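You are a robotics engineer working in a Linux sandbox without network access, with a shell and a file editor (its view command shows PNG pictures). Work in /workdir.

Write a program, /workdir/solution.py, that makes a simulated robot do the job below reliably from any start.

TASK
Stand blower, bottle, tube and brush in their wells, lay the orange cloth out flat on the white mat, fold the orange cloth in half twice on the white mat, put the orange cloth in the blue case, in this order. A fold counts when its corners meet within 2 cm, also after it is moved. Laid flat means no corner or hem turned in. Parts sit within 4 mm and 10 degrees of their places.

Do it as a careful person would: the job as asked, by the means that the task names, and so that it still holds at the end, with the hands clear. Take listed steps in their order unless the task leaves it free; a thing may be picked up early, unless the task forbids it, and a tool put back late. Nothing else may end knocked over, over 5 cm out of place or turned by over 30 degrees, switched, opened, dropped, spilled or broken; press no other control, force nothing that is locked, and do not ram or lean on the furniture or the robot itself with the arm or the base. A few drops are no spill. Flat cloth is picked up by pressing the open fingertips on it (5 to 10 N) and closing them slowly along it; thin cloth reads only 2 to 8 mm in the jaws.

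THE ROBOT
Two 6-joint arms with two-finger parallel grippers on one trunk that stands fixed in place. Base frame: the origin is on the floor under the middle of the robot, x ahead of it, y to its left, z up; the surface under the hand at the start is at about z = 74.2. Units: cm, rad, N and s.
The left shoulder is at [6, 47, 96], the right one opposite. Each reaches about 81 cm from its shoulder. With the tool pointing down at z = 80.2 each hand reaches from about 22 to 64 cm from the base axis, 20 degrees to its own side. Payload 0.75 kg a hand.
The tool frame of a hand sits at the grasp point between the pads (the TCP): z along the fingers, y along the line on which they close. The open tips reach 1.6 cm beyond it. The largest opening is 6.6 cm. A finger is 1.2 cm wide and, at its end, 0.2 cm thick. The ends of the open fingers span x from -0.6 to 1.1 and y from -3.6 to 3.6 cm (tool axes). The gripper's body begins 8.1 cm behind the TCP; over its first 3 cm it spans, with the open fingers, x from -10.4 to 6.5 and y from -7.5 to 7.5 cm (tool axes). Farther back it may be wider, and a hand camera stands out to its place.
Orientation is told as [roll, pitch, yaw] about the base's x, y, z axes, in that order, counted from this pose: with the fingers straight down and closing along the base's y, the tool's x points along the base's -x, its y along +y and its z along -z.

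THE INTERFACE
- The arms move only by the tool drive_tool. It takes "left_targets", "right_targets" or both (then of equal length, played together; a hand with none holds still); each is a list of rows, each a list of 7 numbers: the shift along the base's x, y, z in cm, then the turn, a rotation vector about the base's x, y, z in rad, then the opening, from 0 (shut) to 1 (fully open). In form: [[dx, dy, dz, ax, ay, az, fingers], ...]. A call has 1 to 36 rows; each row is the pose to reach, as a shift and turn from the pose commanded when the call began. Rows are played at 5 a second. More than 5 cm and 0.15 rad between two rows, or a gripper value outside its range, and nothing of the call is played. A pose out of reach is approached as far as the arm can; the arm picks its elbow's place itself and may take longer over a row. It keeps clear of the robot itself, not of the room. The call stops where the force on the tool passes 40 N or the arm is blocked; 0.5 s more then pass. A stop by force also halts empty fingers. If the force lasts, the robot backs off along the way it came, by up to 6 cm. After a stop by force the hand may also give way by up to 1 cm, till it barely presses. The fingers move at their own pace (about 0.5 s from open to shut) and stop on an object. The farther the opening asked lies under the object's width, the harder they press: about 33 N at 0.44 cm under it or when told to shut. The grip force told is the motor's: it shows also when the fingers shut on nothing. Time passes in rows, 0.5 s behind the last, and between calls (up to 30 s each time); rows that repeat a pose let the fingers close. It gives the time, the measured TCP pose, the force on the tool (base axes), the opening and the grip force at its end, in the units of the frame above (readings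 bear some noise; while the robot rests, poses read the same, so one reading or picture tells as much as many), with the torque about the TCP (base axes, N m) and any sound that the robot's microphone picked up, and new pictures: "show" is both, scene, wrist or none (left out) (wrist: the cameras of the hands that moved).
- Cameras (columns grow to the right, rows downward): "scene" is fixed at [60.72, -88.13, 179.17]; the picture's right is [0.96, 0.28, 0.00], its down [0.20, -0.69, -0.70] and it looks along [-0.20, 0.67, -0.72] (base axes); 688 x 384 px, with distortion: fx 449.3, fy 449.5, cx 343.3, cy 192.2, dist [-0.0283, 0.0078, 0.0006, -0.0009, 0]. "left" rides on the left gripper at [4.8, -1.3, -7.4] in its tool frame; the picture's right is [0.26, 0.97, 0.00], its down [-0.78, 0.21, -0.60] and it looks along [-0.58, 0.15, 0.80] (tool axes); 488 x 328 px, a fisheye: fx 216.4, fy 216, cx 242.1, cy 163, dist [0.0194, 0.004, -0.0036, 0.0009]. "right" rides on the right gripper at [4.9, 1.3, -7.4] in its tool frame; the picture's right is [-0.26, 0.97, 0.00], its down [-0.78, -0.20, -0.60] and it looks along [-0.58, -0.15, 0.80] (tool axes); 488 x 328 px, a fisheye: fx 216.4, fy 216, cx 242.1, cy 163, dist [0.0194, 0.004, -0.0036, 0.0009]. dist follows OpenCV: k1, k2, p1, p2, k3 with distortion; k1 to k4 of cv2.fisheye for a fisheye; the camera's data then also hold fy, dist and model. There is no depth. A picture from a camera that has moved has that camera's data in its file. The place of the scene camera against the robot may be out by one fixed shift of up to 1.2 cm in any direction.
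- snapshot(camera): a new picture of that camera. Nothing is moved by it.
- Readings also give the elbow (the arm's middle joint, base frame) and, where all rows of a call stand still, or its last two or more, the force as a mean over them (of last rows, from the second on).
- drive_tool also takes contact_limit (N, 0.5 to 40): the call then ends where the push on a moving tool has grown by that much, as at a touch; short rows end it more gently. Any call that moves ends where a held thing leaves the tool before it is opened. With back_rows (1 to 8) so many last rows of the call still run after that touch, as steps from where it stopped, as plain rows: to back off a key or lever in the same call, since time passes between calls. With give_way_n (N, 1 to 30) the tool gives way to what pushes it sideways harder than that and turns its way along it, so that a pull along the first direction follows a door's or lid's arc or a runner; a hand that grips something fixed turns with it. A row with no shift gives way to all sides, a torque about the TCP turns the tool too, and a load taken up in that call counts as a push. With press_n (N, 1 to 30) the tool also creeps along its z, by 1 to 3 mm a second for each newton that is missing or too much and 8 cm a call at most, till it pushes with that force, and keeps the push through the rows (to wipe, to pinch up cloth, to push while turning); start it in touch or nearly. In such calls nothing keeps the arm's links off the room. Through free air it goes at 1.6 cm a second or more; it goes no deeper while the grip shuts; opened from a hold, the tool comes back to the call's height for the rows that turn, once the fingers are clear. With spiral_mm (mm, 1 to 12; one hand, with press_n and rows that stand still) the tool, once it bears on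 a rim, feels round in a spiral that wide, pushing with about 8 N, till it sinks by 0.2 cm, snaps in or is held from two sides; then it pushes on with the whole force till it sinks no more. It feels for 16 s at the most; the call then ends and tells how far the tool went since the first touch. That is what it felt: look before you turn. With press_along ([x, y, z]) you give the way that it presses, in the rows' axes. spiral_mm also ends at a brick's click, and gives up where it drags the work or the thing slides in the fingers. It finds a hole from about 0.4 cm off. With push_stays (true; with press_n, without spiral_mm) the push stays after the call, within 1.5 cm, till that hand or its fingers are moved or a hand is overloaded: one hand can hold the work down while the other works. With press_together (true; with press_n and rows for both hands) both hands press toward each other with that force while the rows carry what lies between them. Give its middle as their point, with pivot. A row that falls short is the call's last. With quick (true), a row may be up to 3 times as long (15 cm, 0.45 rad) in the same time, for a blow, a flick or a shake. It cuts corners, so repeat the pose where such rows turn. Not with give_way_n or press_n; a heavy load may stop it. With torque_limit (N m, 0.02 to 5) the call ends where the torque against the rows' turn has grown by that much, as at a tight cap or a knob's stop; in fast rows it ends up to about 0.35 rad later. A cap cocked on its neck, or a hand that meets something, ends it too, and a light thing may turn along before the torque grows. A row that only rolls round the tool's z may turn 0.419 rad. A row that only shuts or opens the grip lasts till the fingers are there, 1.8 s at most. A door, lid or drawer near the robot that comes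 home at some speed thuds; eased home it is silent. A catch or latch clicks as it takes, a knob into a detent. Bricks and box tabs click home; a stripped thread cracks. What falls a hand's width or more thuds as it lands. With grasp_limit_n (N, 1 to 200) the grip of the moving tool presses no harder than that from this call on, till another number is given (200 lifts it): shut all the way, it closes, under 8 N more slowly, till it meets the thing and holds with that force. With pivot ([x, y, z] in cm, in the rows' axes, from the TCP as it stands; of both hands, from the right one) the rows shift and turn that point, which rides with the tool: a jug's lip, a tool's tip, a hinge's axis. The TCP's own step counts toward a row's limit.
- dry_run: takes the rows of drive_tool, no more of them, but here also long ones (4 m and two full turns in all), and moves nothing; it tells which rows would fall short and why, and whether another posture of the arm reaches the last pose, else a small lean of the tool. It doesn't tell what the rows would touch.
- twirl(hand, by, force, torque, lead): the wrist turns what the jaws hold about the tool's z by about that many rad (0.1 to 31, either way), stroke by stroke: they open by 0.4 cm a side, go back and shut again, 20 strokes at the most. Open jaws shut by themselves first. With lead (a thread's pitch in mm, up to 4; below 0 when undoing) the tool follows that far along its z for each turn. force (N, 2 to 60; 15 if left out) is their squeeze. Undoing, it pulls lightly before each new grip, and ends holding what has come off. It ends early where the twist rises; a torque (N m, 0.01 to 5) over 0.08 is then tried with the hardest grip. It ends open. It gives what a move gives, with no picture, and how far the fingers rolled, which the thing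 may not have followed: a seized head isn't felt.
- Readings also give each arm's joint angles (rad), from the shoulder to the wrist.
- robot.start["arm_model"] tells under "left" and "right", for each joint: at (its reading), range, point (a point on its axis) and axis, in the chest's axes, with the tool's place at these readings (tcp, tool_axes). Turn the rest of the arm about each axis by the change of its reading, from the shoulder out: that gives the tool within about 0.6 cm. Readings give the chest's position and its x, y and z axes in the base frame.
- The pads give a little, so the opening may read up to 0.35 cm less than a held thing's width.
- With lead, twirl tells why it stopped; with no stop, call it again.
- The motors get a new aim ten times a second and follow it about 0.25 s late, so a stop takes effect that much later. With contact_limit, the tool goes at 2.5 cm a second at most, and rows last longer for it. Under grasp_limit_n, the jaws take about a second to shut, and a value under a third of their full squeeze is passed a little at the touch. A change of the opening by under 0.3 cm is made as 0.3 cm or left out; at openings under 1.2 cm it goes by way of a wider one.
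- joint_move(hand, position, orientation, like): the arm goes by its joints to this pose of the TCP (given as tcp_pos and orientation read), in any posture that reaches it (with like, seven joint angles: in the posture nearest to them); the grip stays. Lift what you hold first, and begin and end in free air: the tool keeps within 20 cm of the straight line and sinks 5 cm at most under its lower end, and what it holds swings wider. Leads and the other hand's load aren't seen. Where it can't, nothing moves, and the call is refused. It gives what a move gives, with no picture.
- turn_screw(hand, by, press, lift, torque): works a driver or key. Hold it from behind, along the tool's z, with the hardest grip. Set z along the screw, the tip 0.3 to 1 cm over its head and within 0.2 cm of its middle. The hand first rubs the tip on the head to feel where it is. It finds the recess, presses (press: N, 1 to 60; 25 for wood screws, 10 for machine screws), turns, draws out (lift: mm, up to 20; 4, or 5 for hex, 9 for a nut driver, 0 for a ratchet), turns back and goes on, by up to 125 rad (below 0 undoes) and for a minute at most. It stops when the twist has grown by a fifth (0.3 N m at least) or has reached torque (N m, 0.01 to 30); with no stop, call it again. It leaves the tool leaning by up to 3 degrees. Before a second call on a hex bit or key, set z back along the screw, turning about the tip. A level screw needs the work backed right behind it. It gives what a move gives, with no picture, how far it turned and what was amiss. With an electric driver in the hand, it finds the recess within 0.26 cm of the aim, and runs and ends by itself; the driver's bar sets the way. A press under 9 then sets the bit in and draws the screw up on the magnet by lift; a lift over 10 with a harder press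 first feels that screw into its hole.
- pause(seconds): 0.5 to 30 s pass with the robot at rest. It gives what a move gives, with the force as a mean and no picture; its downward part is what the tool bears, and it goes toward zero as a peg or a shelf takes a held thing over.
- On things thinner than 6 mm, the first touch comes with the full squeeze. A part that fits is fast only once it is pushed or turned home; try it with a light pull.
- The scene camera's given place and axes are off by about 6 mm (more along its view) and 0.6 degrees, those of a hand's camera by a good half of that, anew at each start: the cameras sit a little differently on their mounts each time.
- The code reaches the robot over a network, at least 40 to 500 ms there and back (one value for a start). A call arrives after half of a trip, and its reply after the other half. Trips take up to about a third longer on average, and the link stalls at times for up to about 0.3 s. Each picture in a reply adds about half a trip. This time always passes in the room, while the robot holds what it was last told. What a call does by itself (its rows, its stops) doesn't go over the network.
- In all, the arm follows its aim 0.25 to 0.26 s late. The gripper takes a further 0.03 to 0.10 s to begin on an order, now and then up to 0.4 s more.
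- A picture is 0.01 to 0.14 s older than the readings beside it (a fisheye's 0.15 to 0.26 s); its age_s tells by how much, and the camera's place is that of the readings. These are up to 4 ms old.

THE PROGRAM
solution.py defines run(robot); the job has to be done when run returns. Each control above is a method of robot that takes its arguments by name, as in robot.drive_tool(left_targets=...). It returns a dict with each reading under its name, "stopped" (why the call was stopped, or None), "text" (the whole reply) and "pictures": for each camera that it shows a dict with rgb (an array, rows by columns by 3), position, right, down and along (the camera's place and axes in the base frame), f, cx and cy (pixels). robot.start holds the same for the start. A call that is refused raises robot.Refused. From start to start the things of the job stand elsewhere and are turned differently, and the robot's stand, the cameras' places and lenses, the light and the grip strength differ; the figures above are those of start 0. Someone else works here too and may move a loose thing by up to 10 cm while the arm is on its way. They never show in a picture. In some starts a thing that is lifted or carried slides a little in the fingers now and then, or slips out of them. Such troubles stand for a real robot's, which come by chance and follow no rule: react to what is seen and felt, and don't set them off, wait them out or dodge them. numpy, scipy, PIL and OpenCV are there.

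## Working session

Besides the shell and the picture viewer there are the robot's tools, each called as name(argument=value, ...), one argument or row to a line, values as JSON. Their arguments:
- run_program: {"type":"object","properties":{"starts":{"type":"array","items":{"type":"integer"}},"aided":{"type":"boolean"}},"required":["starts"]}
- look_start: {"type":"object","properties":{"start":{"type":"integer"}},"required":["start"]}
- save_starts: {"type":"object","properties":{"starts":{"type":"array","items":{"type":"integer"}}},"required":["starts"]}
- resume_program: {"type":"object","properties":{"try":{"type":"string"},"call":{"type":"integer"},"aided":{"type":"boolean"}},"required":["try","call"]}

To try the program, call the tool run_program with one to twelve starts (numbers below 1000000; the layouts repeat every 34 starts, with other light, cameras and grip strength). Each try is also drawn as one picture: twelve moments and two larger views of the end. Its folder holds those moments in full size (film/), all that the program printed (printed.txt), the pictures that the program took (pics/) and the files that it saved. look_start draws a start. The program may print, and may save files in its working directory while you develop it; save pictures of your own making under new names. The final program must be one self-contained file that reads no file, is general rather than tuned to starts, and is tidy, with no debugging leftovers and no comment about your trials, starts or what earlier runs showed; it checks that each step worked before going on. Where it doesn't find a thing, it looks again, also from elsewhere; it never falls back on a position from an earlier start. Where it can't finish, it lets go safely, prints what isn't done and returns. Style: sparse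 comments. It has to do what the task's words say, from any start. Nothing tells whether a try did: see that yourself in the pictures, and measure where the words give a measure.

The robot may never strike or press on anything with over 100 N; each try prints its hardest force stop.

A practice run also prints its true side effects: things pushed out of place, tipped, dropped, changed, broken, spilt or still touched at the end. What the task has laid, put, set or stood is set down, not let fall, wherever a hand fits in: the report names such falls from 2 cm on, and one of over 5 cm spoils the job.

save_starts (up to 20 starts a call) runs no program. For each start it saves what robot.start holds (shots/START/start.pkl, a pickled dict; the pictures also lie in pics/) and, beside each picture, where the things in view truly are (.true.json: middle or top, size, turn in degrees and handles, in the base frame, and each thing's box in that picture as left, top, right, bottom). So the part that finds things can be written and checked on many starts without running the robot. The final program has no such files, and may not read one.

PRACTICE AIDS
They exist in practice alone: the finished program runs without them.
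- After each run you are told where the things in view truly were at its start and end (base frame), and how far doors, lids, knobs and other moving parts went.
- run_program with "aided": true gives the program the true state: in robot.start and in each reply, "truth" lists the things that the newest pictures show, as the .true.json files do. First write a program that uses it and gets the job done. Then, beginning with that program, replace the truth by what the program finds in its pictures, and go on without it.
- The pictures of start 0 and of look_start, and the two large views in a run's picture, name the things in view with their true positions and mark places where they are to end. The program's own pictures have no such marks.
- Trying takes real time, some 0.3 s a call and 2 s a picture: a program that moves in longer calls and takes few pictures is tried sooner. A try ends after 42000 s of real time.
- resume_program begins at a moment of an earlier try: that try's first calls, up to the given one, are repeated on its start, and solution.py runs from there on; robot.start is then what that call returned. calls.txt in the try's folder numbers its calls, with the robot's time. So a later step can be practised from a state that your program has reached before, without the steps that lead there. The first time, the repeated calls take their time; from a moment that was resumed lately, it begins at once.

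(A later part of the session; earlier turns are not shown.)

resume_program(
  try="045_start3",
  call=388,
  aided=true,
)

```text
start 3: the program ran to its end; ended at 777 s after 60 calls; force stops 0; side effects: none; picture: runs/074_start3/film.png
truly, at the start (base frame, cm): black air blower middle [65.7, 27.0, 79.4], turned -166.0 degrees; white spray bottle middle [56.9, 35.1, 79.1], turned 154.0 degrees; yellow swab tube middle [44.6, 55.5, 78.2], turned 93.0 degrees; red keyboard brush middle [54.5, 29.1, 78.6], turned -87.0 degrees; orange cloth middle [31.4, 35.8, 75.7], its own corners [[27.6, 35.3, 74.1], [34.2, 29.2, 74.1], [34.2, 30.2, 76.7], [34.9, 48.3, 74.2]], 24% lying open; white mat top [43.5, 6.0, 74.2], turned -90.0 degrees; blue case top [37.0, -27.5, 74.4], turned -90.0 degrees; blue case middle [40.2, -27.5, 75.5], turned -90.0 degrees
truly, at the end (base frame, cm): black air blower middle [51.3, -19.9, 79.8], turned 75.0 degrees; white spray bottle middle [51.5, -26.3, 79.5], turned 95.0 degrees; yellow swab tube middle [51.3, -31.6, 78.6], turned 29.0 degrees; red keyboard brush middle [51.4, -36.6, 79.0], turned -137.0 degrees; orange cloth middle [45.0, 6.1, 74.4], its own corners [[60.4, -8.1, 74.5], [59.2, 21.0, 74.5], [29.8, 20.5, 74.6], [31.7, -8.9, 74.3]], 99% lying open; white mat top [43.5, 6.0, 74.2], turned -90.0 degrees; blue case top [36.8, -27.9, 74.4], turned -90.0 degrees; blue case middle [40.0, -27.9, 75.5], turned -90.0 degrees; silver upright middle [33.5, -75.0, 77.0], turned -90.0 degrees
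```

resume_program(
  try="045_start3",
  call=388,
  aided=true,
)

```text
start 3: the program ran to its end; ended at 753 s after 60 calls; force stops 0; side effects: none; picture: runs/075_start3/film.png
truly, at the start (base frame, cm): black air blower middle [65.7, 27.0, 79.4], turned -166.0 degrees; white spray bottle middle [56.9, 35.1, 79.1], turned 154.0 degrees; yellow swab tube middle [44.6, 55.5, 78.2], turned 93.0 degrees; red keyboard brush middle [54.5, 29.1, 78.6], turned -87.0 degrees; orange cloth middle [31.4, 35.8, 75.7], its own corners [[27.6, 35.3, 74.1], [34.2, 29.2, 74.1], [34.2, 30.2, 76.7], [34.9, 48.3, 74.2]], 24% lying open; white mat top [43.5, 6.0, 74.2], turned -90.0 degrees; blue case top [37.0, -27.5, 74.4], turned -90.0 degrees; blue case middle [40.2, -27.5, 75.5], turned -90.0 degrees
truly, at the end (base frame, cm): black air blower middle [51.3, -19.9, 79.8], turned 75.0 degrees; white spray bottle middle [51.5, -26.3, 79.5], turned 95.0 degrees; yellow swab tube middle [51.3, -31.6, 78.6], turned 29.0 degrees; red keyboard brush middle [51.4, -36.6, 79.0], turned -137.0 degrees; orange cloth middle [44.6, 6.2, 74.4], its own corners [[60.3, -7.6, 74.5], [58.5, 21.5, 74.5], [29.0, 20.3, 74.6], [31.7, -8.9, 74.3]], 99% lying open; white mat top [43.5, 6.0, 74.2], turned -90.0 degrees; blue case top [36.8, -27.9, 74.4], turned -90.0 degrees; blue case middle [40.0, -27.9, 75.5], turned -90.0 degrees; silver upright middle [33.5, -75.0, 77.0], turned -90.0 degrees
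```

resume_program(
  try="045_start3",
  call=388,
  aided=true,
)

```text
start 3: the program ran to its end; ended at 752 s after 59 calls; force stops 0; side effects: none; picture: runs/076_start3/film.png
truly, at the start (base frame, cm): black air blower middle [65.7, 27.0, 79.4], turned -166.0 degrees; white spray bottle middle [56.9, 35.1, 79.1], turned 154.0 degrees; yellow swab tube middle [44.6, 55.5, 78.2], turned 93.0 degrees; red keyboard brush middle [54.5, 29.1, 78.6], turned -87.0 degrees; orange cloth middle [31.4, 35.8, 75.7], its own corners [[27.6, 35.3, 74.1], [34.2, 29.2, 74.1], [34.2, 30.2, 76.7], [34.9, 48.3, 74.2]], 24% lying open; white mat top [43.5, 6.0, 74.2], turned -90.0 degrees; blue case top [37.0, -27.5, 74.4], turned -90.0 degrees; blue case middle [40.2, -27.5, 75.5], turned -90.0 degrees
truly, at the end (base frame, cm): black air blower middle [51.3, -19.9, 79.8], turned 75.0 degrees; white spray bottle middle [51.5, -26.3, 79.5], turned 95.0 degrees; yellow swab tube middle [51.3, -31.6, 78.6], turned 29.0 degrees; red keyboard brush middle [51.4, -36.6, 79.0], turned -137.0 degrees; orange cloth middle [44.3, 6.4, 74.4], its own corners [[60.2, -7.2, 74.5], [58.0, 21.9, 74.5], [28.4, 20.1, 74.7], [31.7, -9.1, 74.3]], 99% lying open; white mat top [43.5, 6.0, 74.2], turned -90.0 degrees; blue case top [36.8, -27.9, 74.4], turned -90.0 degrees; blue case middle [40.0, -27.9, 75.5], turned -90.0 degrees; silver upright middle [33.5, -75.0, 77.0], turned -90.0 degrees
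```

```bash
cd /workdir; python3 many.py 3 | sed -e 's/ 0:(.*2:(/ 2:(/' -e 's/ 3:([^)]*)//'
```

```text
runs/074_start3
SEEN 0 VARIANT {'at': 'near', 'sq': 200, 'hold': 20}
SEEN 0 666.5 area 852 True (1.0, 75.1) 0:0.91*3 1:0.74*0 2:0.76*1 3:0.76*2
let go mid [46.39  5.86] 2:(-13.3 14.7 0.2) pairs [29.3  27.1  29.13 28.9  40.33 40.59] [] top 75.6
  force [-0.1 -0.2  6.1] 0.0
press 3 0 mid [46.19  5.86] 2:(-13.9 14.7 0.5) pairs [29.3  27.9  29.11 28.9  40.88 40.59] [] top 75.6
  force [-5.3  7.3 25.7] 0.0
press 20 0 mid [46.19  5.86] 2:(-13.9 14.7 0.5) pairs [29.3  27.9  29.11 28.9  40.88 40.59] [] top 75.6
  force [ 2.  -1.6  5.3] 4.42
press 4 4.5 mid [46.04  5.91] 2:(-14.4 14.9 0.4) pairs [29.3  28.5  29.3  28.9  41.44 40.59] [] top 75.2
  force [ 3.9 -0.3 17.2] 4.38
press 15 4.5 mid [45.17  6.18] 2:(-15.5 14.4 0.4) pairs [29.12 29.4  29.46 28.71 41.88 40.62] [] top 75.1
runs/075_start3
SEEN 0 VARIANT {'at': 'near', 'sq': 3, 'hold': 1}
SEEN 0 666.5 area 853 True (1.0, 75.1) 0:0.92*3 1:0.76*0 2:0.80*1 3:0.75*2
let go mid [46.47  5.83] 2:(-13.5 15.0 0.1) pairs [29.3  27.81 29.23 28.91 40.77 40.73] [] top 75.6
  force [-0.4  0.3  7. ] 0.0
press 3 0 mid [46.22  5.83] 2:(-14.2 15.0 0.4) pairs [29.3  28.81 29.2  28.91 41.45 40.73] [] top 75.2
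  force [-6.5  6.9 25.5] 0.0
press 20 0 mid [46.19  5.81] 2:(-14.3 15.0 0.5) pairs [29.3  28.91 29.1  28.91 41.45 40.73] [] top 75.2
  force [ 2.2 -2.4  5.5] 4.45
press 4 4.5 mid [45.47  6.13] 2:(-15.3 14.7 0.4) pairs [29.1  29.6  29.43 28.7  42.01 40.59] [] top 75.1
  force [ 3.7  1.2 15.3] 4.4
press 15 4.5 mid [44.77  6.38] 2:(-15.9 14.0 0.4) pairs [29.16 29.52 29.33 28.63 41.93 40.53] [] top 75.1
runs/076_start3
SEEN 0 VARIANT {'at': 'near', 'sq': 0, 'to': 0.7, 'hold': 1}
SEEN 0 666.5 area 852 True (1.0, 75.1) 0:0.92*3 1:0.64*0 2:0.78*1 3:0.62*2
0.6
let go mid [46.34  5.86] 2:(-13.6 14.8 0.3) pairs [29.4  27.5  29.22 28.91 40.68 40.66] [] top 75.4
  force [-0.9  0.6  7.3] 0.0
press 3 0 mid [46.17  5.83] 2:(-14.1 14.7 0.5) pairs [29.4  28.2  29.11 28.91 41.09 40.66] [] top 75.3
  force [-7.3  6.1 23.5] 0.0
press 20 0 mid [46.14  5.81] 2:(-14.1 14.6 0.6) pairs [29.4  28.3  29.01 28.91 41.09 40.66] [] top 75.2
  force [ 3.4 -0.7  8.9] 4.45
press 4 4.5 mid [45.42  6.03] 2:(-15.4 14.4 0.5) pairs [29.21 29.6  29.15 28.7  41.95 40.53] [] top 75.1
  force [ 1.4  2.7 17.1] 4.45
press 15 4.5 mid [44.47  6.48] 2:(-16.2 13.7 0.5) pairs [29.18 29.66 29.39 28.56 41.91 40.65] [] top 75.2
```

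View /workdir/v/a.png

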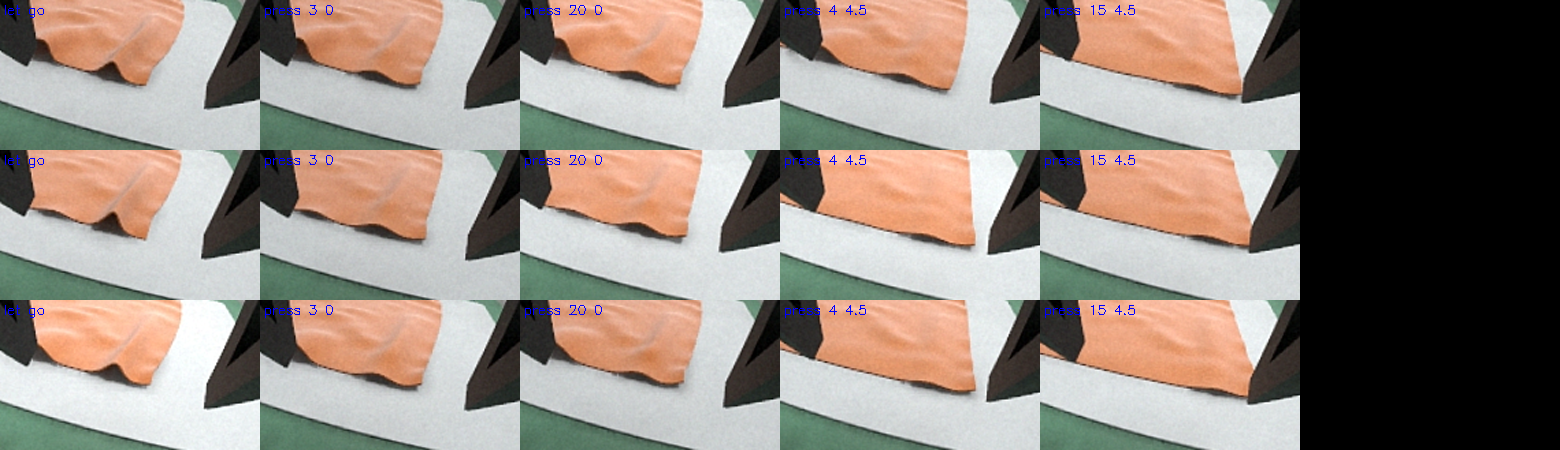

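```bash
cd /workdir; cp -r src src_bak6; cat >> dev.py <<'E'
def hands(c,tag,n=6):
    for a in c.arms:
        im=c.look(a).rgb[40:240,120:370][::-1,::-1]; im=cv2.resize(im,(260,210),interpolation=cv2.INTER_CUBIC); cv2.putText(im,a.name[0]+' '+tag,(3,14),0,.45,(0,0,255),1); SNAPS.append(im)
    sheet(SNAPS,'sheet.png',n,1)
def top(c,tag,h=37,half=20):
    o=c.see_cloth(h); log('   shape',o.sides(),*o.dents()); rel(c,tag); SNAPS.append(draw_note(NOTES[-1],0,210,half,o,label=tag)); sheet(SNAPS,'sheet.png',6); return o
E
python3 - <<'E'
s=open('src/f_cloth.py').read()
s=s.replace('''        self.pinch(grips)
        self.cloth_at = middle = self.mat.centre''','''        self.pinch(grips)
        HOOK(self, "pinched")  #D
        self.cloth_at = middle = self.mat.centre''')
s=s.replace('''        log("  hang", ct(self))  #D
''','''        log("  hang", ct(self)); HOOK(self, "hang")  #D
''')
s=s.replace('''        self.release({arm: 4.5 * arm.side * self.mat.R[:, 1] for arm in self.arms})
''','''        if HOOK(self, "down"): return  #D
        self.release({arm: 4.5 * arm.side * self.mat.R[:, 1] for arm in self.arms})
''')
open('src/f_cloth.py','w').write(s)
E
cat > e43.py <<'E'
def HOOK(c,tag):
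    hands(c,tag)
    if tag=='down':
        rel(c,'down'); log([a.tip-[*cc(c).mean(0)[:2],MAT_Z] for a in c.arms])
        c.fingers(dict.fromkeys(c.arms,.4),grasp_limit_n=200); c.move({a:[(a.pose[0]+3*UP,a.pose[1])] for a in c.arms},step=1.5); hands(c,'open'); c.move({a:[(a.pose[0]+4*UP,a.pose[1])] for a in c.arms},step=1.5)
        return True
def run(robot):
    e=Exp(robot,'/workdir/runs/029_start3/packed'); V.update(popq()); log('SEEN 0 VARIANT',V)
    def body(c):
        c.cloth_at=c.mat.point(2,0); o=c.see_cloth()
        for far in V['far']:
            a,b=[max(o.vertices,key=lambda v:(v.point-o.centre)@[far,s,0]) for s in (1,-1)]
            g,t,way=c.lay_plan(o,a,b)
            c.lay(g,t,way*V['flip'],True); o=top(c,'laid'); SNAPS.append(SNAPS[-1]*0);SNAPS.append(SNAPS[-1]*0);SNAPS.append(SNAPS[-1]*0)
    record(e.c,robot,body)
E
./build.sh e43.py; echo '[{"far":[-1],"flip":1},{"far":[1],"flip":-1}]' > queue.json
```

```text
(no output)
```

resume_program(
  try="045_start3",
  call=388,
  aided=true,
)

```text
start 3: the program ran to its end; ended at 709 s after 28 calls; force stops 0; side effects: none; picture: runs/077_start3/film.png
truly, at the start (base frame, cm): black air blower middle [65.7, 27.0, 79.4], turned -166.0 degrees; white spray bottle middle [56.9, 35.1, 79.1], turned 154.0 degrees; yellow swab tube middle [44.6, 55.5, 78.2], turned 93.0 degrees; red keyboard brush middle [54.5, 29.1, 78.6], turned -87.0 degrees; orange cloth middle [31.4, 35.8, 75.7], its own corners [[27.6, 35.3, 74.1], [34.2, 29.2, 74.1], [34.2, 30.2, 76.7], [34.9, 48.3, 74.2]], 24% lying open; white mat top [43.5, 6.0, 74.2], turned -90.0 degrees; blue case top [37.0, -27.5, 74.4], turned -90.0 degrees; blue case middle [40.2, -27.5, 75.5], turned -90.0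 degrees
truly, at the end (base frame, cm): black air blower middle [51.3, -19.9, 79.8], turned 75.0 degrees; white spray bottle middle [51.5, -26.3, 79.5], turned 95.0 degrees; yellow swab tube middle [51.3, -31.6, 78.6], turned 29.0 degrees; red keyboard brush middle [51.4, -36.6, 79.0], turned -137.0 degrees; orange cloth middle [42.0, 5.6, 74.4], its own corners [[56.5, -9.4, 74.3], [56.3, 20.2, 75.0], [27.2, 19.7, 74.4], [27.3, -7.9, 74.3]], 99% lying open; white mat top [43.5, 6.0, 74.2], turned -90.0 degrees; blue case top [36.8, -27.9, 74.4], turned -90.0 degrees; blue case middle [40.0, -27.9, 75.5], turned -90.0 degrees
```

resume_program(
  try="045_start3",
  call=388,
  aided=true,
)

```text
start 3: the program ran to its end; ended at 709 s after 28 calls; force stops 0; side effects: none; picture: runs/078_start3/film.png
truly, at the start (base frame, cm): black air blower middle [65.7, 27.0, 79.4], turned -166.0 degrees; white spray bottle middle [56.9, 35.1, 79.1], turned 154.0 degrees; yellow swab tube middle [44.6, 55.5, 78.2], turned 93.0 degrees; red keyboard brush middle [54.5, 29.1, 78.6], turned -87.0 degrees; orange cloth middle [31.4, 35.8, 75.7], its own corners [[27.6, 35.3, 74.1], [34.2, 29.2, 74.1], [34.2, 30.2, 76.7], [34.9, 48.3, 74.2]], 24% lying open; white mat top [43.5, 6.0, 74.2], turned -90.0 degrees; blue case top [37.0, -27.5, 74.4], turned -90.0 degrees; blue case middle [40.2, -27.5, 75.5], turned -90.0 degrees
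truly, at the end (base frame, cm): black air blower middle [51.3, -19.9, 79.8], turned 75.0 degrees; white spray bottle middle [51.5, -26.3, 79.5], turned 95.0 degrees; yellow swab tube middle [51.3, -31.6, 78.6], turned 29.0 degrees; red keyboard brush middle [51.4, -36.6, 79.0], turned -137.0 degrees; orange cloth middle [36.3, 5.4, 74.5], its own corners [[30.8, -6.4, 74.6], [29.8, 19.0, 74.5], [50.4, 20.1, 74.3], [48.8, -9.4, 75.4]], 82% lying open; white mat top [43.5, 6.0, 74.2], turned -90.0 degrees; blue case top [36.8, -27.9, 74.4], turned -90.0 degrees; blue case middle [40.0, -27.9, 75.5], turned -90.0 degrees
```

```bash
cd /workdir; python3 many.py 2
```

```text
runs/077_start3
SEEN 0 VARIANT {'far': [-1], 'flip': 1}
SEEN 0 666.5 area 853 True (1.0, 75.1) 0:0.92*3 1:0.76*0 2:0.80*1 3:0.75*2
down mid [41.54  5.66] 0:(14.6 -15.1 0.1) 1:(14.6 14.7 0.8) 2:(-14.5 11.3 0.1) 3:(-14.6 -10.9 0.1) pairs [29.81 29.31 22.2  29.6  39.36 38.84] [(0.25, 17.2), (0.25, 17.5)
[([-13.28,  10.15,   1.04]), ([-13.13,  -9.61,   0.9 ])]
SEEN 1 708.8 area 838 True (0.99, 75.6) 0:0.38*3 1:0.85*0 2:0.84*1 3:0.80*2
   shape [29.56 29.48 29.29 27.77] [0.4  0.64 0.4  0.42] 0.79
laid mid [41.72  5.71] 0:(14.7 -15.1 0.1) 1:(14.5 14.6 0.8) 2:(-14.6 14.1 0.2) 3:(-14.5 -13.6 0.1) pairs [29.61 29.11 27.6  29.24 41.3  40.39] [] top 75.6
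runs/078_start3
SEEN 0 VARIANT {'far': [1], 'flip': -1}
SEEN 0 666.5 area 853 True (1.0, 75.1) 0:0.92*3 1:0.76*0 2:0.80*1 3:0.75*2
down mid [39.29  5.56] 0:(-10.7 -11.8 0.8) 1:(-9.9 12.1 0.8) 2:(11.0 14.6 0.1) 3:(9.6 -14.9 1.2) pairs [23.91 21.06 29.55 20.54 34.18 33.31] [(0.25, 16.8), (0.23, 17.1)]
[([-11.09,  10.64,   1.12]), ([-10.59, -10.11,   1.09])]
SEEN 1 708.9 area 704 True (0.82, 76.8) 0:0.21 1:0.74 2:0.88*2 3:0.41
   shape [24.08 29.28 25.35 28.14] [1.2  0.91 0.5  0.64] 0.32
laid mid [39.84  5.88] 0:(-9.2 -12.2 0.4) 1:(-10.2 13.2 0.3) 2:(10.4 14.3 0.1) 3:(8.8 -15.2 1.2) pairs [25.42 20.63 29.56 18.27 32.96 34.18] [] top 76.8
```

View /workdir/v/a.png

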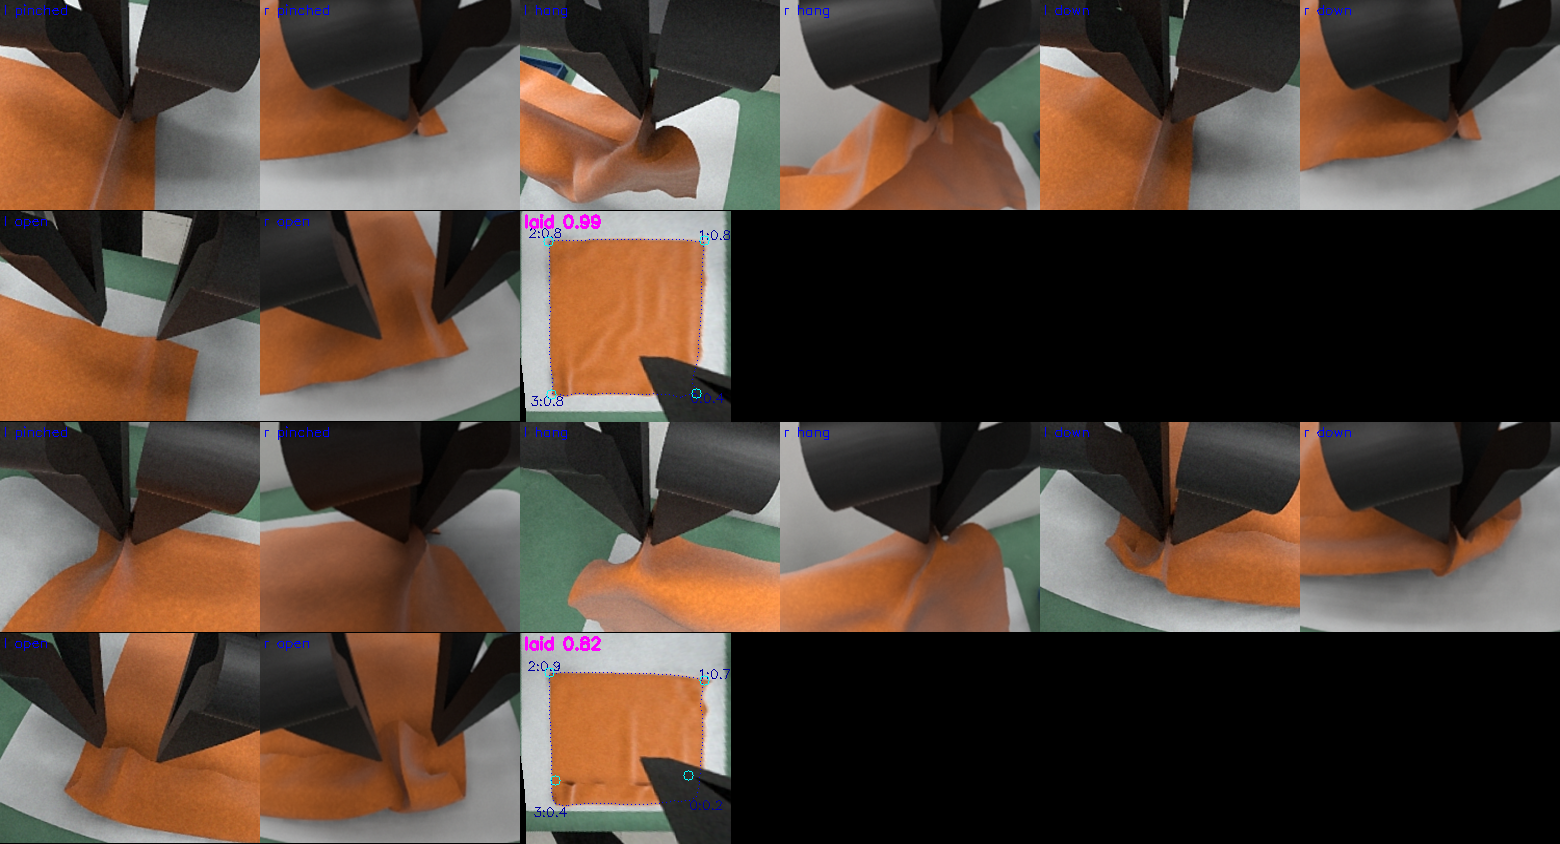

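```bash
cd /workdir; python3 - <<'E'
s=open('src/f_cloth.py').read()
s=s.replace('''        self.misses = 0

    def cloth_views''','''        self.misses = 0
        self.wary = True

    def cloth_views''')
s=s.replace('''        if any(self.outline.moved_in(self.look(arm)) for arm in grips):
            raise Lost("the cloth is not where it was")
''','''        self.wary = not (self.wary and any(self.outline.moved_in(self.look(arm)) for arm in grips))
        if not self.wary:
            raise Lost("the cloth is not where it was")
''')
s=s.replace('''        if HOOK(self, "down"): return  #D
        self.release({arm: 4.5 * arm.side * self.mat.R[:, 1] for arm in self.arms})
''','''        HOOK(self, "down")  #D
        self.fingers(dict.fromkeys(grips, 0.4), grasp_limit_n=200)
        self.lift_off(grips)
''')
s=s.replace('''        self.bear_down(rows, 3, grasp_limit_n=200)
        self.move({arm: [(arm.pose[0] + 6 * UP, arm.pose[1])] for arm in grips}, step=1.5)
''','''        self.bear_down(rows, 3, grasp_limit_n=200)
        self.lift_off(grips)

    def lift_off(self, arms):
        self.move({arm: [(arm.pose[0] + 6 * UP, arm.pose[1])] for arm in arms}, step=1.5)
''')
a=s.index('    def stroke_start'); b=s.index('    def pair_score')
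s=s[:a]+'''    def stroke_start(self, arm, corner, outward, inward):
        """Where the shut fingers can come down to stroke along a hem and off its corner, or None."""
        for inset, roll, lean in itertools.product((0.9, 1.8, 2.8), (0, np.pi), (0, 0.2, 0.4)):
            start, end = (Grip(corner + inset * inward - back * outward, bearing(arm.side * outward) + roll, 0.0, lean=lean * outward)
                          for back in (6.0, -1.0))
            if self.can_take(arm, start) and self.can_take(arm, end):
                return start
        return None

    def smooth(self, outline, ways=(1, -1)):
        """One hand pins the far or near hem while the other strokes along it, which takes the creases out of the corner."""
        near_right, far_right, far_left, near_left = corners = outline.quad()
        for way, (pin, arm) in itertools.product(ways, itertools.permutations(self.arms)):
            ends = (far_left, far_right) if way > 0 else (near_left, near_right)
            across, inward = unit(ends[0] - ends[1]), unit(corners.mean(0) - np.mean(ends, 0))
            grips = {hand: self.stroke_start(hand, end, hand.side * across, inward) for hand, end in zip(self.arms, ends)}
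            log("  stroke", [g and (g.point, g.closing) for g in grips.values()])  #D
            if all(grips.values()):
                self.touch_down(grips, 2)
                self.bear_down({pin: [(np.zeros(3), 0.0)] * 4}, 14, push_stays=True)
                self.bear_down({arm: [(run * arm.side * across, 0.0) for run in np.linspace(0.7, 7.7, 11)]}, 2)
                log("   stroked", pin.force, pin.tip - grips[pin].point, arm.force, arm.tip - grips[arm].point); rel(self, "   ")  #D
                self.lift_off(grips)

    def square_up(self, outline):
        """Draws the ends of the shorter diagonal apart."""
        near_right, far_right, far_left, near_left = outline.quad()
        short, long = sorted(((far_left, near_right), (near_left, far_right)), key=lambda ends: norm(ends[0] - ends[1]))
        along, lack = unit(short[0] - short[1]), (norm(long[0] - long[1]) - norm(short[0] - short[1])) / 2
        grips = {arm: Grip(end - 2.5 * arm.side * along, bearing(end - arm.shoulder) + np.pi / 2, 0.0) for arm, end in zip(self.arms, short)}
        if all(self.can_take(arm, grip) for arm, grip in grips.items()):
            self.touch_down(grips, 3)
            d0 = norm(self.left.tip - self.right.tip)  #D
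            self.bear_down({arm: [(share * (lack + V.get("over", 0.8)) / 2 * arm.side * along, 0.0) for share in (0.3, 0.6, 1, 1)] for arm in grips}, 3)
            log("   squared", lack, norm(self.left.tip - self.right.tip) - d0); rel(self, "   ")  #D
            self.lift_off(grips)

'''+s[b:]
open('src/f_cloth.py','w').write(s)
s=open('dev.py').read()
s=s.replace("c.__dict__.setdefault('misses',0);","c.__dict__.setdefault('misses',0); c.wary=True; c.laid=None;")
open('dev.py','w').write(s)
E
cat > e43.py <<'E'
def hem(c,o,far,flip):
    a,b=[max(o.vertices,key=lambda v:(v.point-o.centre)@[far,s,0]) for s in (1,-1)]
    g,t,way=c.lay_plan(o,a,b); c.lay(g,t,way*flip,True); return top(c,'flip' if flip<0 else 'laid')
def tuck(c,o,far):
    q=o.quad(); ends=(q[2],q[1]) if far>0 else (q[3],q[0]); G={}
    for a,e in zip(c.arms,ends): G[a]=Grip(e+[-far*4.5,-a.side*6,0],np.pi/2,3.6); assert c.can_take(a,G[a])
    c.pinch(G)
    c.draw({a:[(g.point+[far*x,a.side*y,z],g.closing) for x,y,z in ((-3,-1.5,7),(-4,-2,3.5),(0,1.5,1.2))] for a,g in G.items()},step=1.2)
    c.fingers(dict.fromkeys(G,.4),grasp_limit_n=200); c.lift_off(G); return top(c,'tuck')
def run(robot):
    e=Exp(robot,'/workdir/runs/029_start3/packed'); V.update(popq()); log('SEEN 0 VARIANT',V)
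    def body(c):
        c.cloth_at=c.mat.point(2,0); o=c.see_cloth(); far=V['far']
        o=tuck(c,o,-far); c.smooth(o); o=top(c,'smooth')
        o=hem(c,o,far,-1); c.smooth(o,[far]); o=top(c,'smooth')
        o=hem(c,o,far,1); c.smooth(o); o=top(c,'smooth'); c.square_up(o); top(c,'square')
    record(e.c,robot,body)
E
./build.sh e43.py; echo '[{"far":1},{"far":-1}]' > queue.json
```

```text
(no output)
```

resume_program(
  try="045_start3",
  call=388,
  aided=true,
)

```text
start 3: the program ran to its end; ended at 689 s after 15 calls; force stops 0; side effects: none; picture: runs/079_start3/film.png
truly, at the start (base frame, cm): black air blower middle [65.7, 27.0, 79.4], turned -166.0 degrees; white spray bottle middle [56.9, 35.1, 79.1], turned 154.0 degrees; yellow swab tube middle [44.6, 55.5, 78.2], turned 93.0 degrees; red keyboard brush middle [54.5, 29.1, 78.6], turned -87.0 degrees; orange cloth middle [31.4, 35.8, 75.7], its own corners [[27.6, 35.3, 74.1], [34.2, 29.2, 74.1], [34.2, 30.2, 76.7], [34.9, 48.3, 74.2]], 24% lying open; white mat top [43.5, 6.0, 74.2], turned -90.0 degrees; blue case top [37.0, -27.5, 74.4], turned -90.0 degrees; blue case middle [40.2, -27.5, 75.5], turned -90.0 degrees
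truly, at the end (base frame, cm): black air blower middle [51.3, -19.9, 79.8], turned 75.0 degrees; white spray bottle middle [51.5, -26.3, 79.5], turned 95.0 degrees; yellow swab tube middle [51.3, -31.6, 78.6], turned 29.0 degrees; red keyboard brush middle [51.4, -36.6, 79.0], turned -137.0 degrees; orange cloth middle [45.8, 6.0, 74.4], its own corners [[60.0, -9.0, 74.5], [60.9, 20.2, 74.6], [31.5, 20.7, 74.7], [31.9, -8.3, 74.3]], 97% lying open; white mat top [43.5, 6.0, 74.2], turned -90.0 degrees; blue case top [36.8, -27.9, 74.4], turned -90.0 degrees; blue case middle [40.0, -27.9, 75.5], turned -90.0 degrees
FAILED Lost('the cloth did not come between the fingers')
```

resume_program(
  try="045_start3",
  call=388,
  aided=true,
)

```text
start 3: the program ran to its end; ended at 667 s after 3 calls; force stops 0; side effects: none; picture: runs/080_start3/film.png
truly, at the start (base frame, cm): black air blower middle [65.7, 27.0, 79.4], turned -166.0 degrees; white spray bottle middle [56.9, 35.1, 79.1], turned 154.0 degrees; yellow swab tube middle [44.6, 55.5, 78.2], turned 93.0 degrees; red keyboard brush middle [54.5, 29.1, 78.6], turned -87.0 degrees; orange cloth middle [31.4, 35.8, 75.7], its own corners [[27.6, 35.3, 74.1], [34.2, 29.2, 74.1], [34.2, 30.2, 76.7], [34.9, 48.3, 74.2]], 24% lying open; white mat top [43.5, 6.0, 74.2], turned -90.0 degrees; blue case top [37.0, -27.5, 74.4], turned -90.0 degrees; blue case middle [40.2, -27.5, 75.5], turned -90.0 degrees
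truly, at the end (base frame, cm): black air blower middle [51.3, -19.9, 79.8], turned 75.0 degrees; white spray bottle middle [51.5, -26.3, 79.5], turned 95.0 degrees; yellow swab tube middle [51.3, -31.6, 78.6], turned 29.0 degrees; red keyboard brush middle [51.4, -36.6, 79.0], turned -137.0 degrees; orange cloth middle [46.0, 5.7, 74.4], its own corners [[60.6, -9.3, 74.5], [61.1, 20.0, 74.7], [31.6, 20.9, 74.6], [31.8, -8.6, 74.3]], 100% lying open; white mat top [43.5, 6.0, 74.2], turned -90.0 degrees; blue case top [36.8, -27.9, 74.4], turned -90.0 degrees; blue case middle [40.0, -27.9, 75.5], turned -90.0 degrees
FAILED AssertionError()
```

```bash
cd /workdir; python3 many.py 2 | grep -v "  stroke \|^SEEN" | sed -e 's/   */ /g'
```

```text
runs/079_start3
STOP 10 stopped in row 5 (left hand): the held thing left the tool; the commanded pose is now the measured one
FAILED 688.8 Traceback (most recent call last):
 File "solution.py", line 2268, in record
 try: body(c)
 ~~~~^^^
 File "solution.py", line 2520, in body
 o=tuck(c,o,-far); c.smooth(o); o=top(c,'smooth')
 File "solution.py", line 2513, in tuck
 c.pinch(G)
 ~~~~~~~^^^
 File "solution.py", line 1692, in pinch
 raise Lost("the cloth did not come between the fingers")
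<run_path>.Lost: the cloth did not come between the fingers

runs/080_start3
FAILED 666.5 Traceback (most recent call last):
 File "solution.py", line 2268, in record
 try: body(c)
 ~~~~^^^
 File "solution.py", line 2520, in body
 o=tuck(c,o,-far); c.smooth(o); o=top(c,'smooth')
 File "solution.py", line 2512, in tuck
 for a,e in zip(c.arms,ends): G[a]=Grip(e+[-far*4.5,-a.side*6,0],np.pi/2,3.6); assert c.can_take(a,G[a])
 ~~~~~~~~~~^^^^^^^^
AssertionError
Traceback (most recent call last):
  File "/workdir/many.py", line 6, in <module>
    W=max(p.shape[1] for p in P); cv2.imwrite('v/a.png',np.vstack([cv2.copyMakeBorder(x,0,0,0,W-x.shape[1],0) for x in P]))
ValueError: max() iterable argument is empty
```

View /workdir/v/a.png

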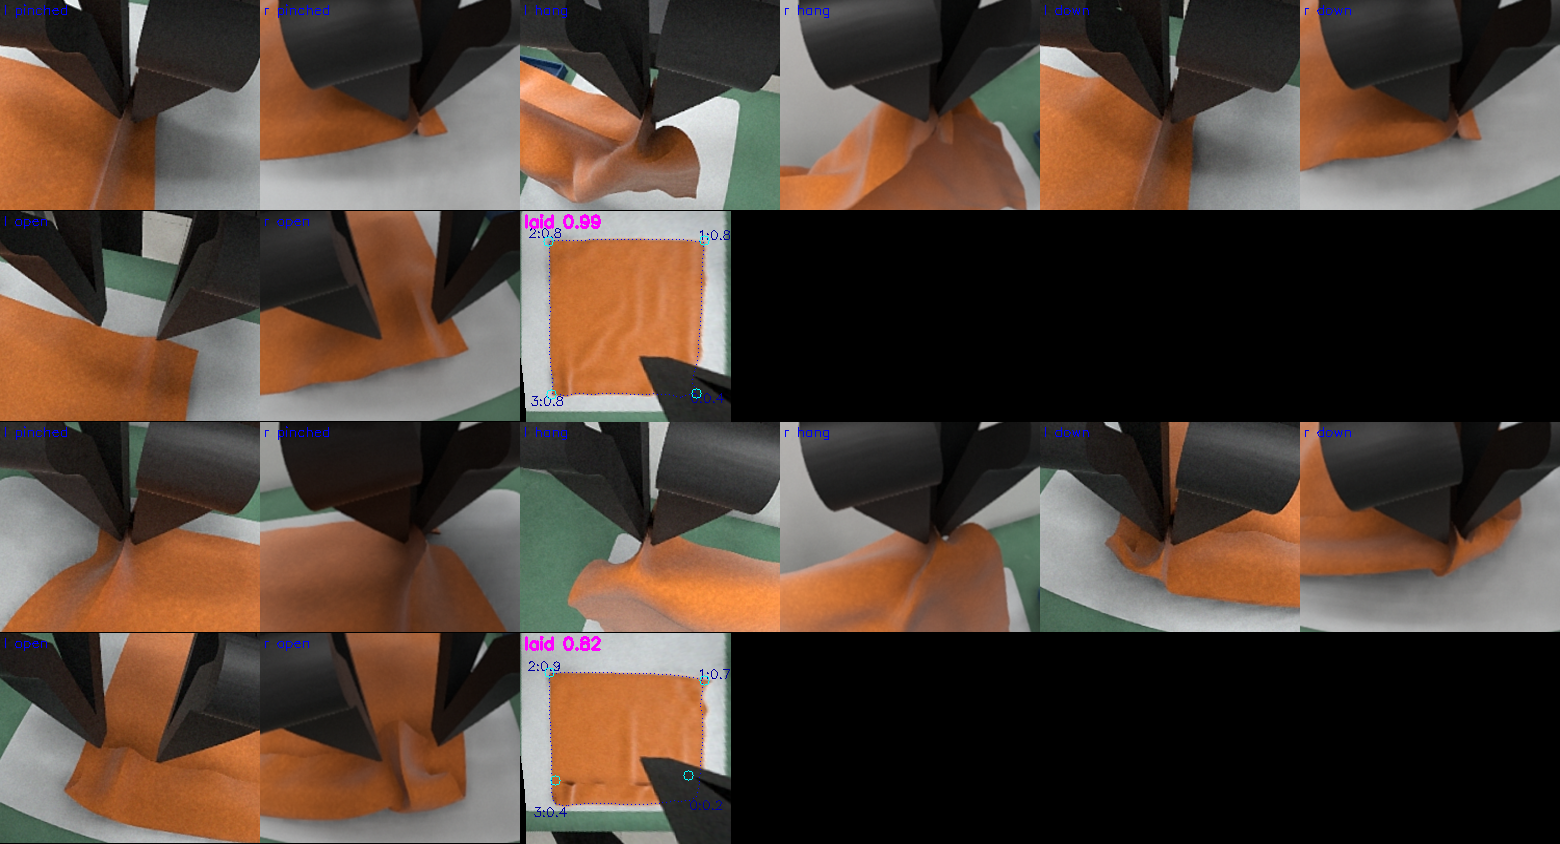

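```bash
cd /workdir; python3 - <<'E'
s=open('e43.py').read()
s=s.replace("G[a]=Grip(e+[-far*4.5,-a.side*6,0],np.pi/2,3.6); assert c.can_take(a,G[a])","G[a]=next(g for f in (0,np.pi) if c.can_take(a,g:=Grip(e+[-far*3,-a.side*6.5,0],np.pi/2+f,5,np.array([0,-a.side*2.5,0]))))").replace("c.pinch(G)","c.pinch(G,6)").replace("g.point+[far*x","g.point+g.drift+[far*x").replace("(-3,-1.5,7),(-4,-2,3.5),(0,1.5,1.2)","(-3,0,7),(-4,0,3.5),(1,0,1.2)")
s=s.replace("    c.pinch(G,6)\n","    G=dict(list(G.items())[:1]); c.pinch(G,6)\n").replace("(-3,0,7),(-4,0,3.5),(1,0,1.2)","(-3,-2,7),(-3,-3,3.5),(0,0,1.2)").replace("for a,e in zip(c.arms,ends)","for a,e in zip(c.arms[:1],ends)")
open('e43.py','w').write(s)
E
./build.sh e43.py; echo '[{"far":1},{"far":-1}]' > queue.json; rm v/a.png
```

```text
(no output)
```

resume_program(
  try="045_start3",
  call=388,
  aided=true,
)

```text
start 3: the program ran to its end; ended at 922 s after 155 calls; force stops 9, the hardest at 47 N; side effects: none; picture: runs/081_start3/film.png
truly, at the start (base frame, cm): black air blower middle [65.7, 27.0, 79.4], turned -166.0 degrees; white spray bottle middle [56.9, 35.1, 79.1], turned 154.0 degrees; yellow swab tube middle [44.6, 55.5, 78.2], turned 93.0 degrees; red keyboard brush middle [54.5, 29.1, 78.6], turned -87.0 degrees; orange cloth middle [31.4, 35.8, 75.7], its own corners [[27.6, 35.3, 74.1], [34.2, 29.2, 74.1], [34.2, 30.2, 76.7], [34.9, 48.3, 74.2]], 24% lying open; white mat top [43.5, 6.0, 74.2], turned -90.0 degrees; blue case top [37.0, -27.5, 74.4], turned -90.0 degrees; blue case middle [40.2, -27.5, 75.5], turned -90.0 degrees
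truly, at the end (base frame, cm): black air blower middle [51.4, -20.1, 79.9], turned 70.0 degrees; white spray bottle middle [51.5, -26.3, 79.5], turned 95.0 degrees; yellow swab tube middle [51.3, -31.7, 78.6], turned 29.0 degrees; red keyboard brush middle [51.4, -36.7, 79.0], turned -137.0 degrees; orange cloth middle [45.4, 5.9, 74.4], its own corners [[31.2, -9.0, 74.3], [30.5, 19.8, 74.3], [60.1, 20.4, 74.7], [57.5, -6.4, 74.3]], 95% lying open; white mat top [43.5, 6.0, 74.2], turned -90.0 degrees; blue case top [36.7, -28.0, 74.4], turned -90.0 degrees; blue case middle [40.0, -28.0, 75.5], turned -90.0 degrees
```

```bash
cd /workdir; python3 many.py 1 | grep -v "  stroke \|^SEEN" | sed -e 's/   */ /g'
```

```text
runs/081_start3
 shape [29.85 31.13 28.23 21.49] [ 0.82 0.7 1.47 -0.83] 0.83
tuck mid [46.52 4.91] 0:(14.1 -14.0 0.3) 1:(12.6 15.5 0.7) 2:(-11.6 11.6 1.3) 3:(-15.0 -13.2 0.1) pairs [29.64 24.52 25.06 29.11 36.36 39.82] [] top 76.6
STOP 24 stopped in row 2 (left hand): the force on the tool passed its limit at 42 N (the readings are from after the stop) (hand on the other arm); the commanded pose is
STOP 28 stopped in row 2 (left hand): the force on the tool passed its limit at 40 N (the readings are from after the stop) (hand on the other arm); the commanded pose is
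STOP 29 stopped in row 4 (left hand): the force on the tool passed its limit at 46 N (the readings are from after the stop) (hand on the other arm); the commanded pose is
STOP 31 stopped in row 4 (left hand): the arm was blocked (hand on the other arm); the commanded pose is now the measured one
STOP 32 stopped in row 5 (left hand): the force on the tool passed its limit at 43 N (the readings are from after the stop) (hand on the other arm); the commanded pose is
 stroked [-0.6 1.8 15.1] [3.31 3.67 0.14] [2.7 7.5 2.5] [ 2.23 -10.64 -0.06]
 mid [46.69 4.66] 0:(14.1 -13.7 0.3) 1:(12.5 15.7 0.7) 2:(-11.3 12.0 1.4) 3:(-15.3 -14.0 0.1) pairs [29.45 24.1 26.34 29.4 36.15 40.69] [(0.0, 22.8), (0.0, 25.6)] t
STOP 37 stopped in row 6 (right hand): the force on the tool passed its limit at 42 N (the readings are from after the stop) (hand on the other arm); the commanded pose i
STOP 41 stopped in row 2 (right hand): the force on the tool passed its limit at 44 N (the readings are from after the stop) (hand on the other arm); the commanded pose i
STOP 43 stopped in row 4 (left hand): the arm was blocked (hand on the other arm); the commanded pose is now the measured one
STOP 44 stopped in row 5 (right hand): the force on the tool passed its limit at 40 N (the readings are from after the stop) (hand on the other arm); the commanded pose i
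STOP 48 stopped in row 4 (right hand): the force on the tool passed its limit at 47 N (the readings are from after the stop) (hand on the other arm); the commanded pose i
STOP 49 stopped in row 5 (right hand): the force on the tool passed its limit at 44 N (the readings are from after the stop) (hand on the other arm); the commanded pose i
 stroked [-2.1 -4. 14.4] [ 3.57 -3.24 0.08] [ 3.1 -5.5 5. ] [ 3.27 11.39 0.11]
 mid [46.69 5.61] 0:(14.0 -14.8 0.3) 1:(12.6 14.7 0.7) 2:(-11.3 14.5 0.1) 3:(-15.3 -14.5 0.1) pairs [29.44 23.91 29.27 29.3 38.71 40.32] [(0.0, 25.0), (0.0, 0.0)] to
 shape [29.44 30.06 27.99 25.51] [0.64 0.5 0.66 0.82] 1.13
smooth mid [46.62 5.46] 0:(14.1 -14.6 0.3) 1:(12.7 14.8 0.7) 2:(-11.5 14.2 1.6) 3:(-15.2 -14.4 0.1) pairs [29.44 24.22 28.88 29.3 38.56 40.39] [] top 76.7
 shape [24.01 29.29 25.31 27.78] [0.67 0.74 0.64 0.62] 0.19
flip mid [40.39 6.51] 0:(-9.1 -13.1 0.8) 1:(-10.5 12.8 0.4) 2:(9.8 14.8 0.1) 3:(9.8 -14.7 1.2) pairs [25.94 20.4 29.52 18.97 33.71 34.19] [] top 76.0
 stroked [-6.2 2.6 15. ] [ 0.72 -0.47 0.17] [4. 8.5 5.1] [-0.33 -7.15 0.21]
 mid [40.82 6.08] 0:(-9.8 -12.8 0.8) 1:(-10.0 13.4 0.4) 2:(10.2 14.4 0.1) 3:(9.7 -14.9 0.2) pairs [26.2 20.23 29.3 19.62 33.77 34.48] [(0.0, 24.6), (0.0, 22.8)] top
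 stroked [-3.2 -5.2 13.3] [0.51 0.54 0.25] [ 4.2 -7.5 5.2] [-0.33 6.26 0.21]
 mid [40.82 7.16] 0:(-9.0 -13.7 0.7) 1:(-10.5 12.6 0.4) 2:(9.9 15.4 0.0) 3:(9.7 -14.3 1.1) pairs [26.34 20.6 29.72 18.71 34.71 33.65] [(0.0, 25.2), (0.0, 25.4)] top
 shape [23.16 29.48 25.43 28.18] [0.59 0.64 0.73 0.76] 0.3
smooth mid [40.79 6.88] 0:(-9.1 -13.4 0.7) 1:(-10.5 12.9 0.4) 2:(10.1 14.9 0.1) 3:(9.5 -14.3 1.0) pairs [26.34 20.7 29.22 18.62 34.2 33.77] [] top 75.9
 shape [29.37 25.8 29.39 29.94] [1.08 1.56 0.38 0.74] 0.65
laid mid [44.44 6.18] 0:(-14.3 -14.6 0.1) 1:(-13.7 14.8 0.1) 2:(15.5 12.4 0.3) 3:(12.7 -12.5 0.1) pairs [29.41 29.3 25.06 27.08 40.21 37.98] [] top 76.2
 stroked [-3.8 1. 13.5] [ 0.61 -0.87 0.25] [1.9 7.1 5.3] [-0.29 -6.44 0.52]
 mid [44.69 5.66] 0:(-14.8 -14.4 0.1) 1:(-13.4 14.7 0.1) 2:(15.9 13.0 0.5) 3:(12.3 -13.3 0.1) pairs [29.13 29.35 26.55 27.12 41.15 38.01] [(0.0, 25.2), (0.0, 25.7)] t
 stroked [-2.4 -0.3 13.3] [0.47 0.91 0.37] [ 4.6 -9.2 5.4] [-0.33 6.09 0.32]
 mid [44.84 6.53] 0:(-13.7 -15.4 0.1) 1:(-14.3 13.7 0.1) 2:(14.8 14.2 0.1) 3:(13.1 -12.6 0.5) pairs [29.11 29. 26.85 26.95 41.02 37.98] [(0.0, 24.9), (0.0, 24.6)] t
 stroked [-4.8 6.2 16.2] [ 0.4 -0.29 0.11] [1.7 7.9 3.9] [-0.56 -6.88 -0.09]
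 mid [44.77 6.23] 0:(-13.7 -15.5 0.1) 1:(-14.0 13.6 0.1) 2:(14.9 14.3 0.5) 3:(12.7 -12.5 0.1) pairs [29.1 28.91 26.89 26.57 41.31 37.34] [(0.0, 23.7), (0.0, 25.3)] t
 stroked [-2.7 -3.7 16.6] [0.15 0.53 0.07] [ 1.2 -6.9 2.8] [0.11 7.1 0.03]
 mid [44.69 6.28] 0:(-13.7 -15.0 0.1) 1:(-14.3 13.6 0.1) 2:(15.3 14.1 0.5) 3:(12.7 -12.6 0.1) pairs [28.61 29.61 26.83 26.51 41.08 37.62] [(0.0, 26.0), (0.0, 24.7)] t
 shape [28.51 28.21 29.34 29.64] [1. 2.02 0.6 0.47] 1.05
smooth mid [44.72 6.26] 0:(-13.6 -15.2 0.1) 1:(-14.3 13.6 0.1) 2:(15.3 14.2 0.5) 3:(12.7 -12.6 0.1) pairs [28.81 29.61 26.93 26.43 41.23 37.62] [] top 75.8
 shape [28.59 28.06 29.38 29.76] [1.08 1.98 0.58 0.53] 1.03
square mid [44.72 6.26] 0:(-13.6 -15.2 0.1) 1:(-14.3 13.6 0.1) 2:(15.3 14.2 0.5) 3:(12.7 -12.6 0.1) pairs [28.81 29.61 26.93 26.43 41.23 37.62] [] top 75.8
```

View /workdir/v/a.png

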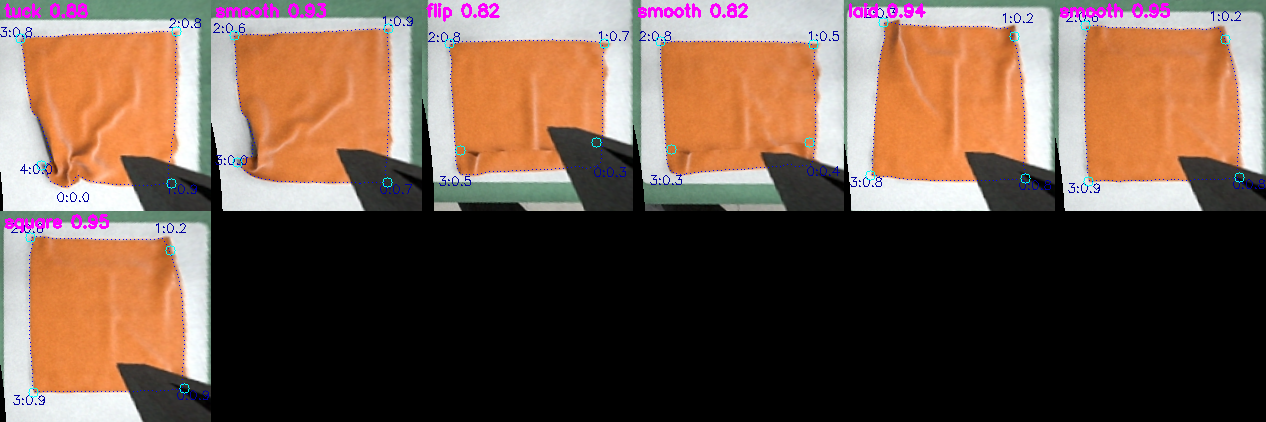

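```bash
cd /workdir; python3 - <<'E'
s=open('src/f_cloth.py').read()
s=s.replace('''        if len(grips) == 1:
            self.take_turn(*grips)
''','''        if len(grips) == 1:
            self.take_turn(*grips)
        elif hands_gap(*[grip.pose for grip in grips.values()]) < 1:
            raise OutOfReach("the hands would meet")
''')
s=s.replace("(width / 2 + 0.7 + 1.3 /","(width / 2 + V.get(arm.name, 0.7) + 1.3 /")
s=s.replace('''        along(*[hold(start + share * (end - start), z) for share, z in ((0.12, 27.5), (0.3, 23), (0.5, 17), (0.9, 4), (1, 0.6))])
''','''        along(*[hold(start + share * (end - start), z) for share, z in ((0.12, 27.5), (0.3, 23), (0.5, 17), (0.9, 5), (1, 2.8))])
        half -= V.get("in", 0)
        along(hold(end, 0.6), step=0.8)
''')
s=s.replace('''        self.fingers(dict.fromkeys(grips, 0.4), grasp_limit_n=200)
        self.lift_off(grips)
''','''        self.release({arm: -V.get("sweep", 0) * arm.side * self.mat.R[:, 1] for arm in grips})
''')
open('src/f_cloth.py','w').write(s)
E
cat > e44.py <<'E'
def HOOK(c,tag):
    if tag=='down': hands(c,tag); rel(c,'down')
def run(robot):
    e=Exp(robot,'/workdir/runs/029_start3/packed'); V.update(popq()); log('SEEN 0 VARIANT',V); log('VAR',V)
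    def body(c):
        c.cloth_at=c.mat.point(2,0); o=c.see_cloth()
        for far,l,r in V['seq']:
            V.update(left=l,right=r)
            a,b=[max(o.vertices,key=lambda v:(v.point-o.centre)@[far,s,0]) for s in (1,-1)]
            g,t,way=c.lay_plan(o,a,b); log('lay',far,l,r,[x.rank for x in g.values()])
            try: c.lay(g,t,way,True)
            except Lost as ex: log('LOST',ex); c.drop_safely()
            o=top(c,'laid')
    record(e.c,robot,body)
E
./build.sh e44.py; S='"seq":[[1,0.3,1.4],[-1,1.4,0.3],[1,2.2,0.8],[-1,0.8,2.2]]'; echo '[{'$S'},{"in":2,'$S'},{"in":1,"sweep":3,'$S'}]' > queue.json; rm v/a.png
```

```text
(no output)
```

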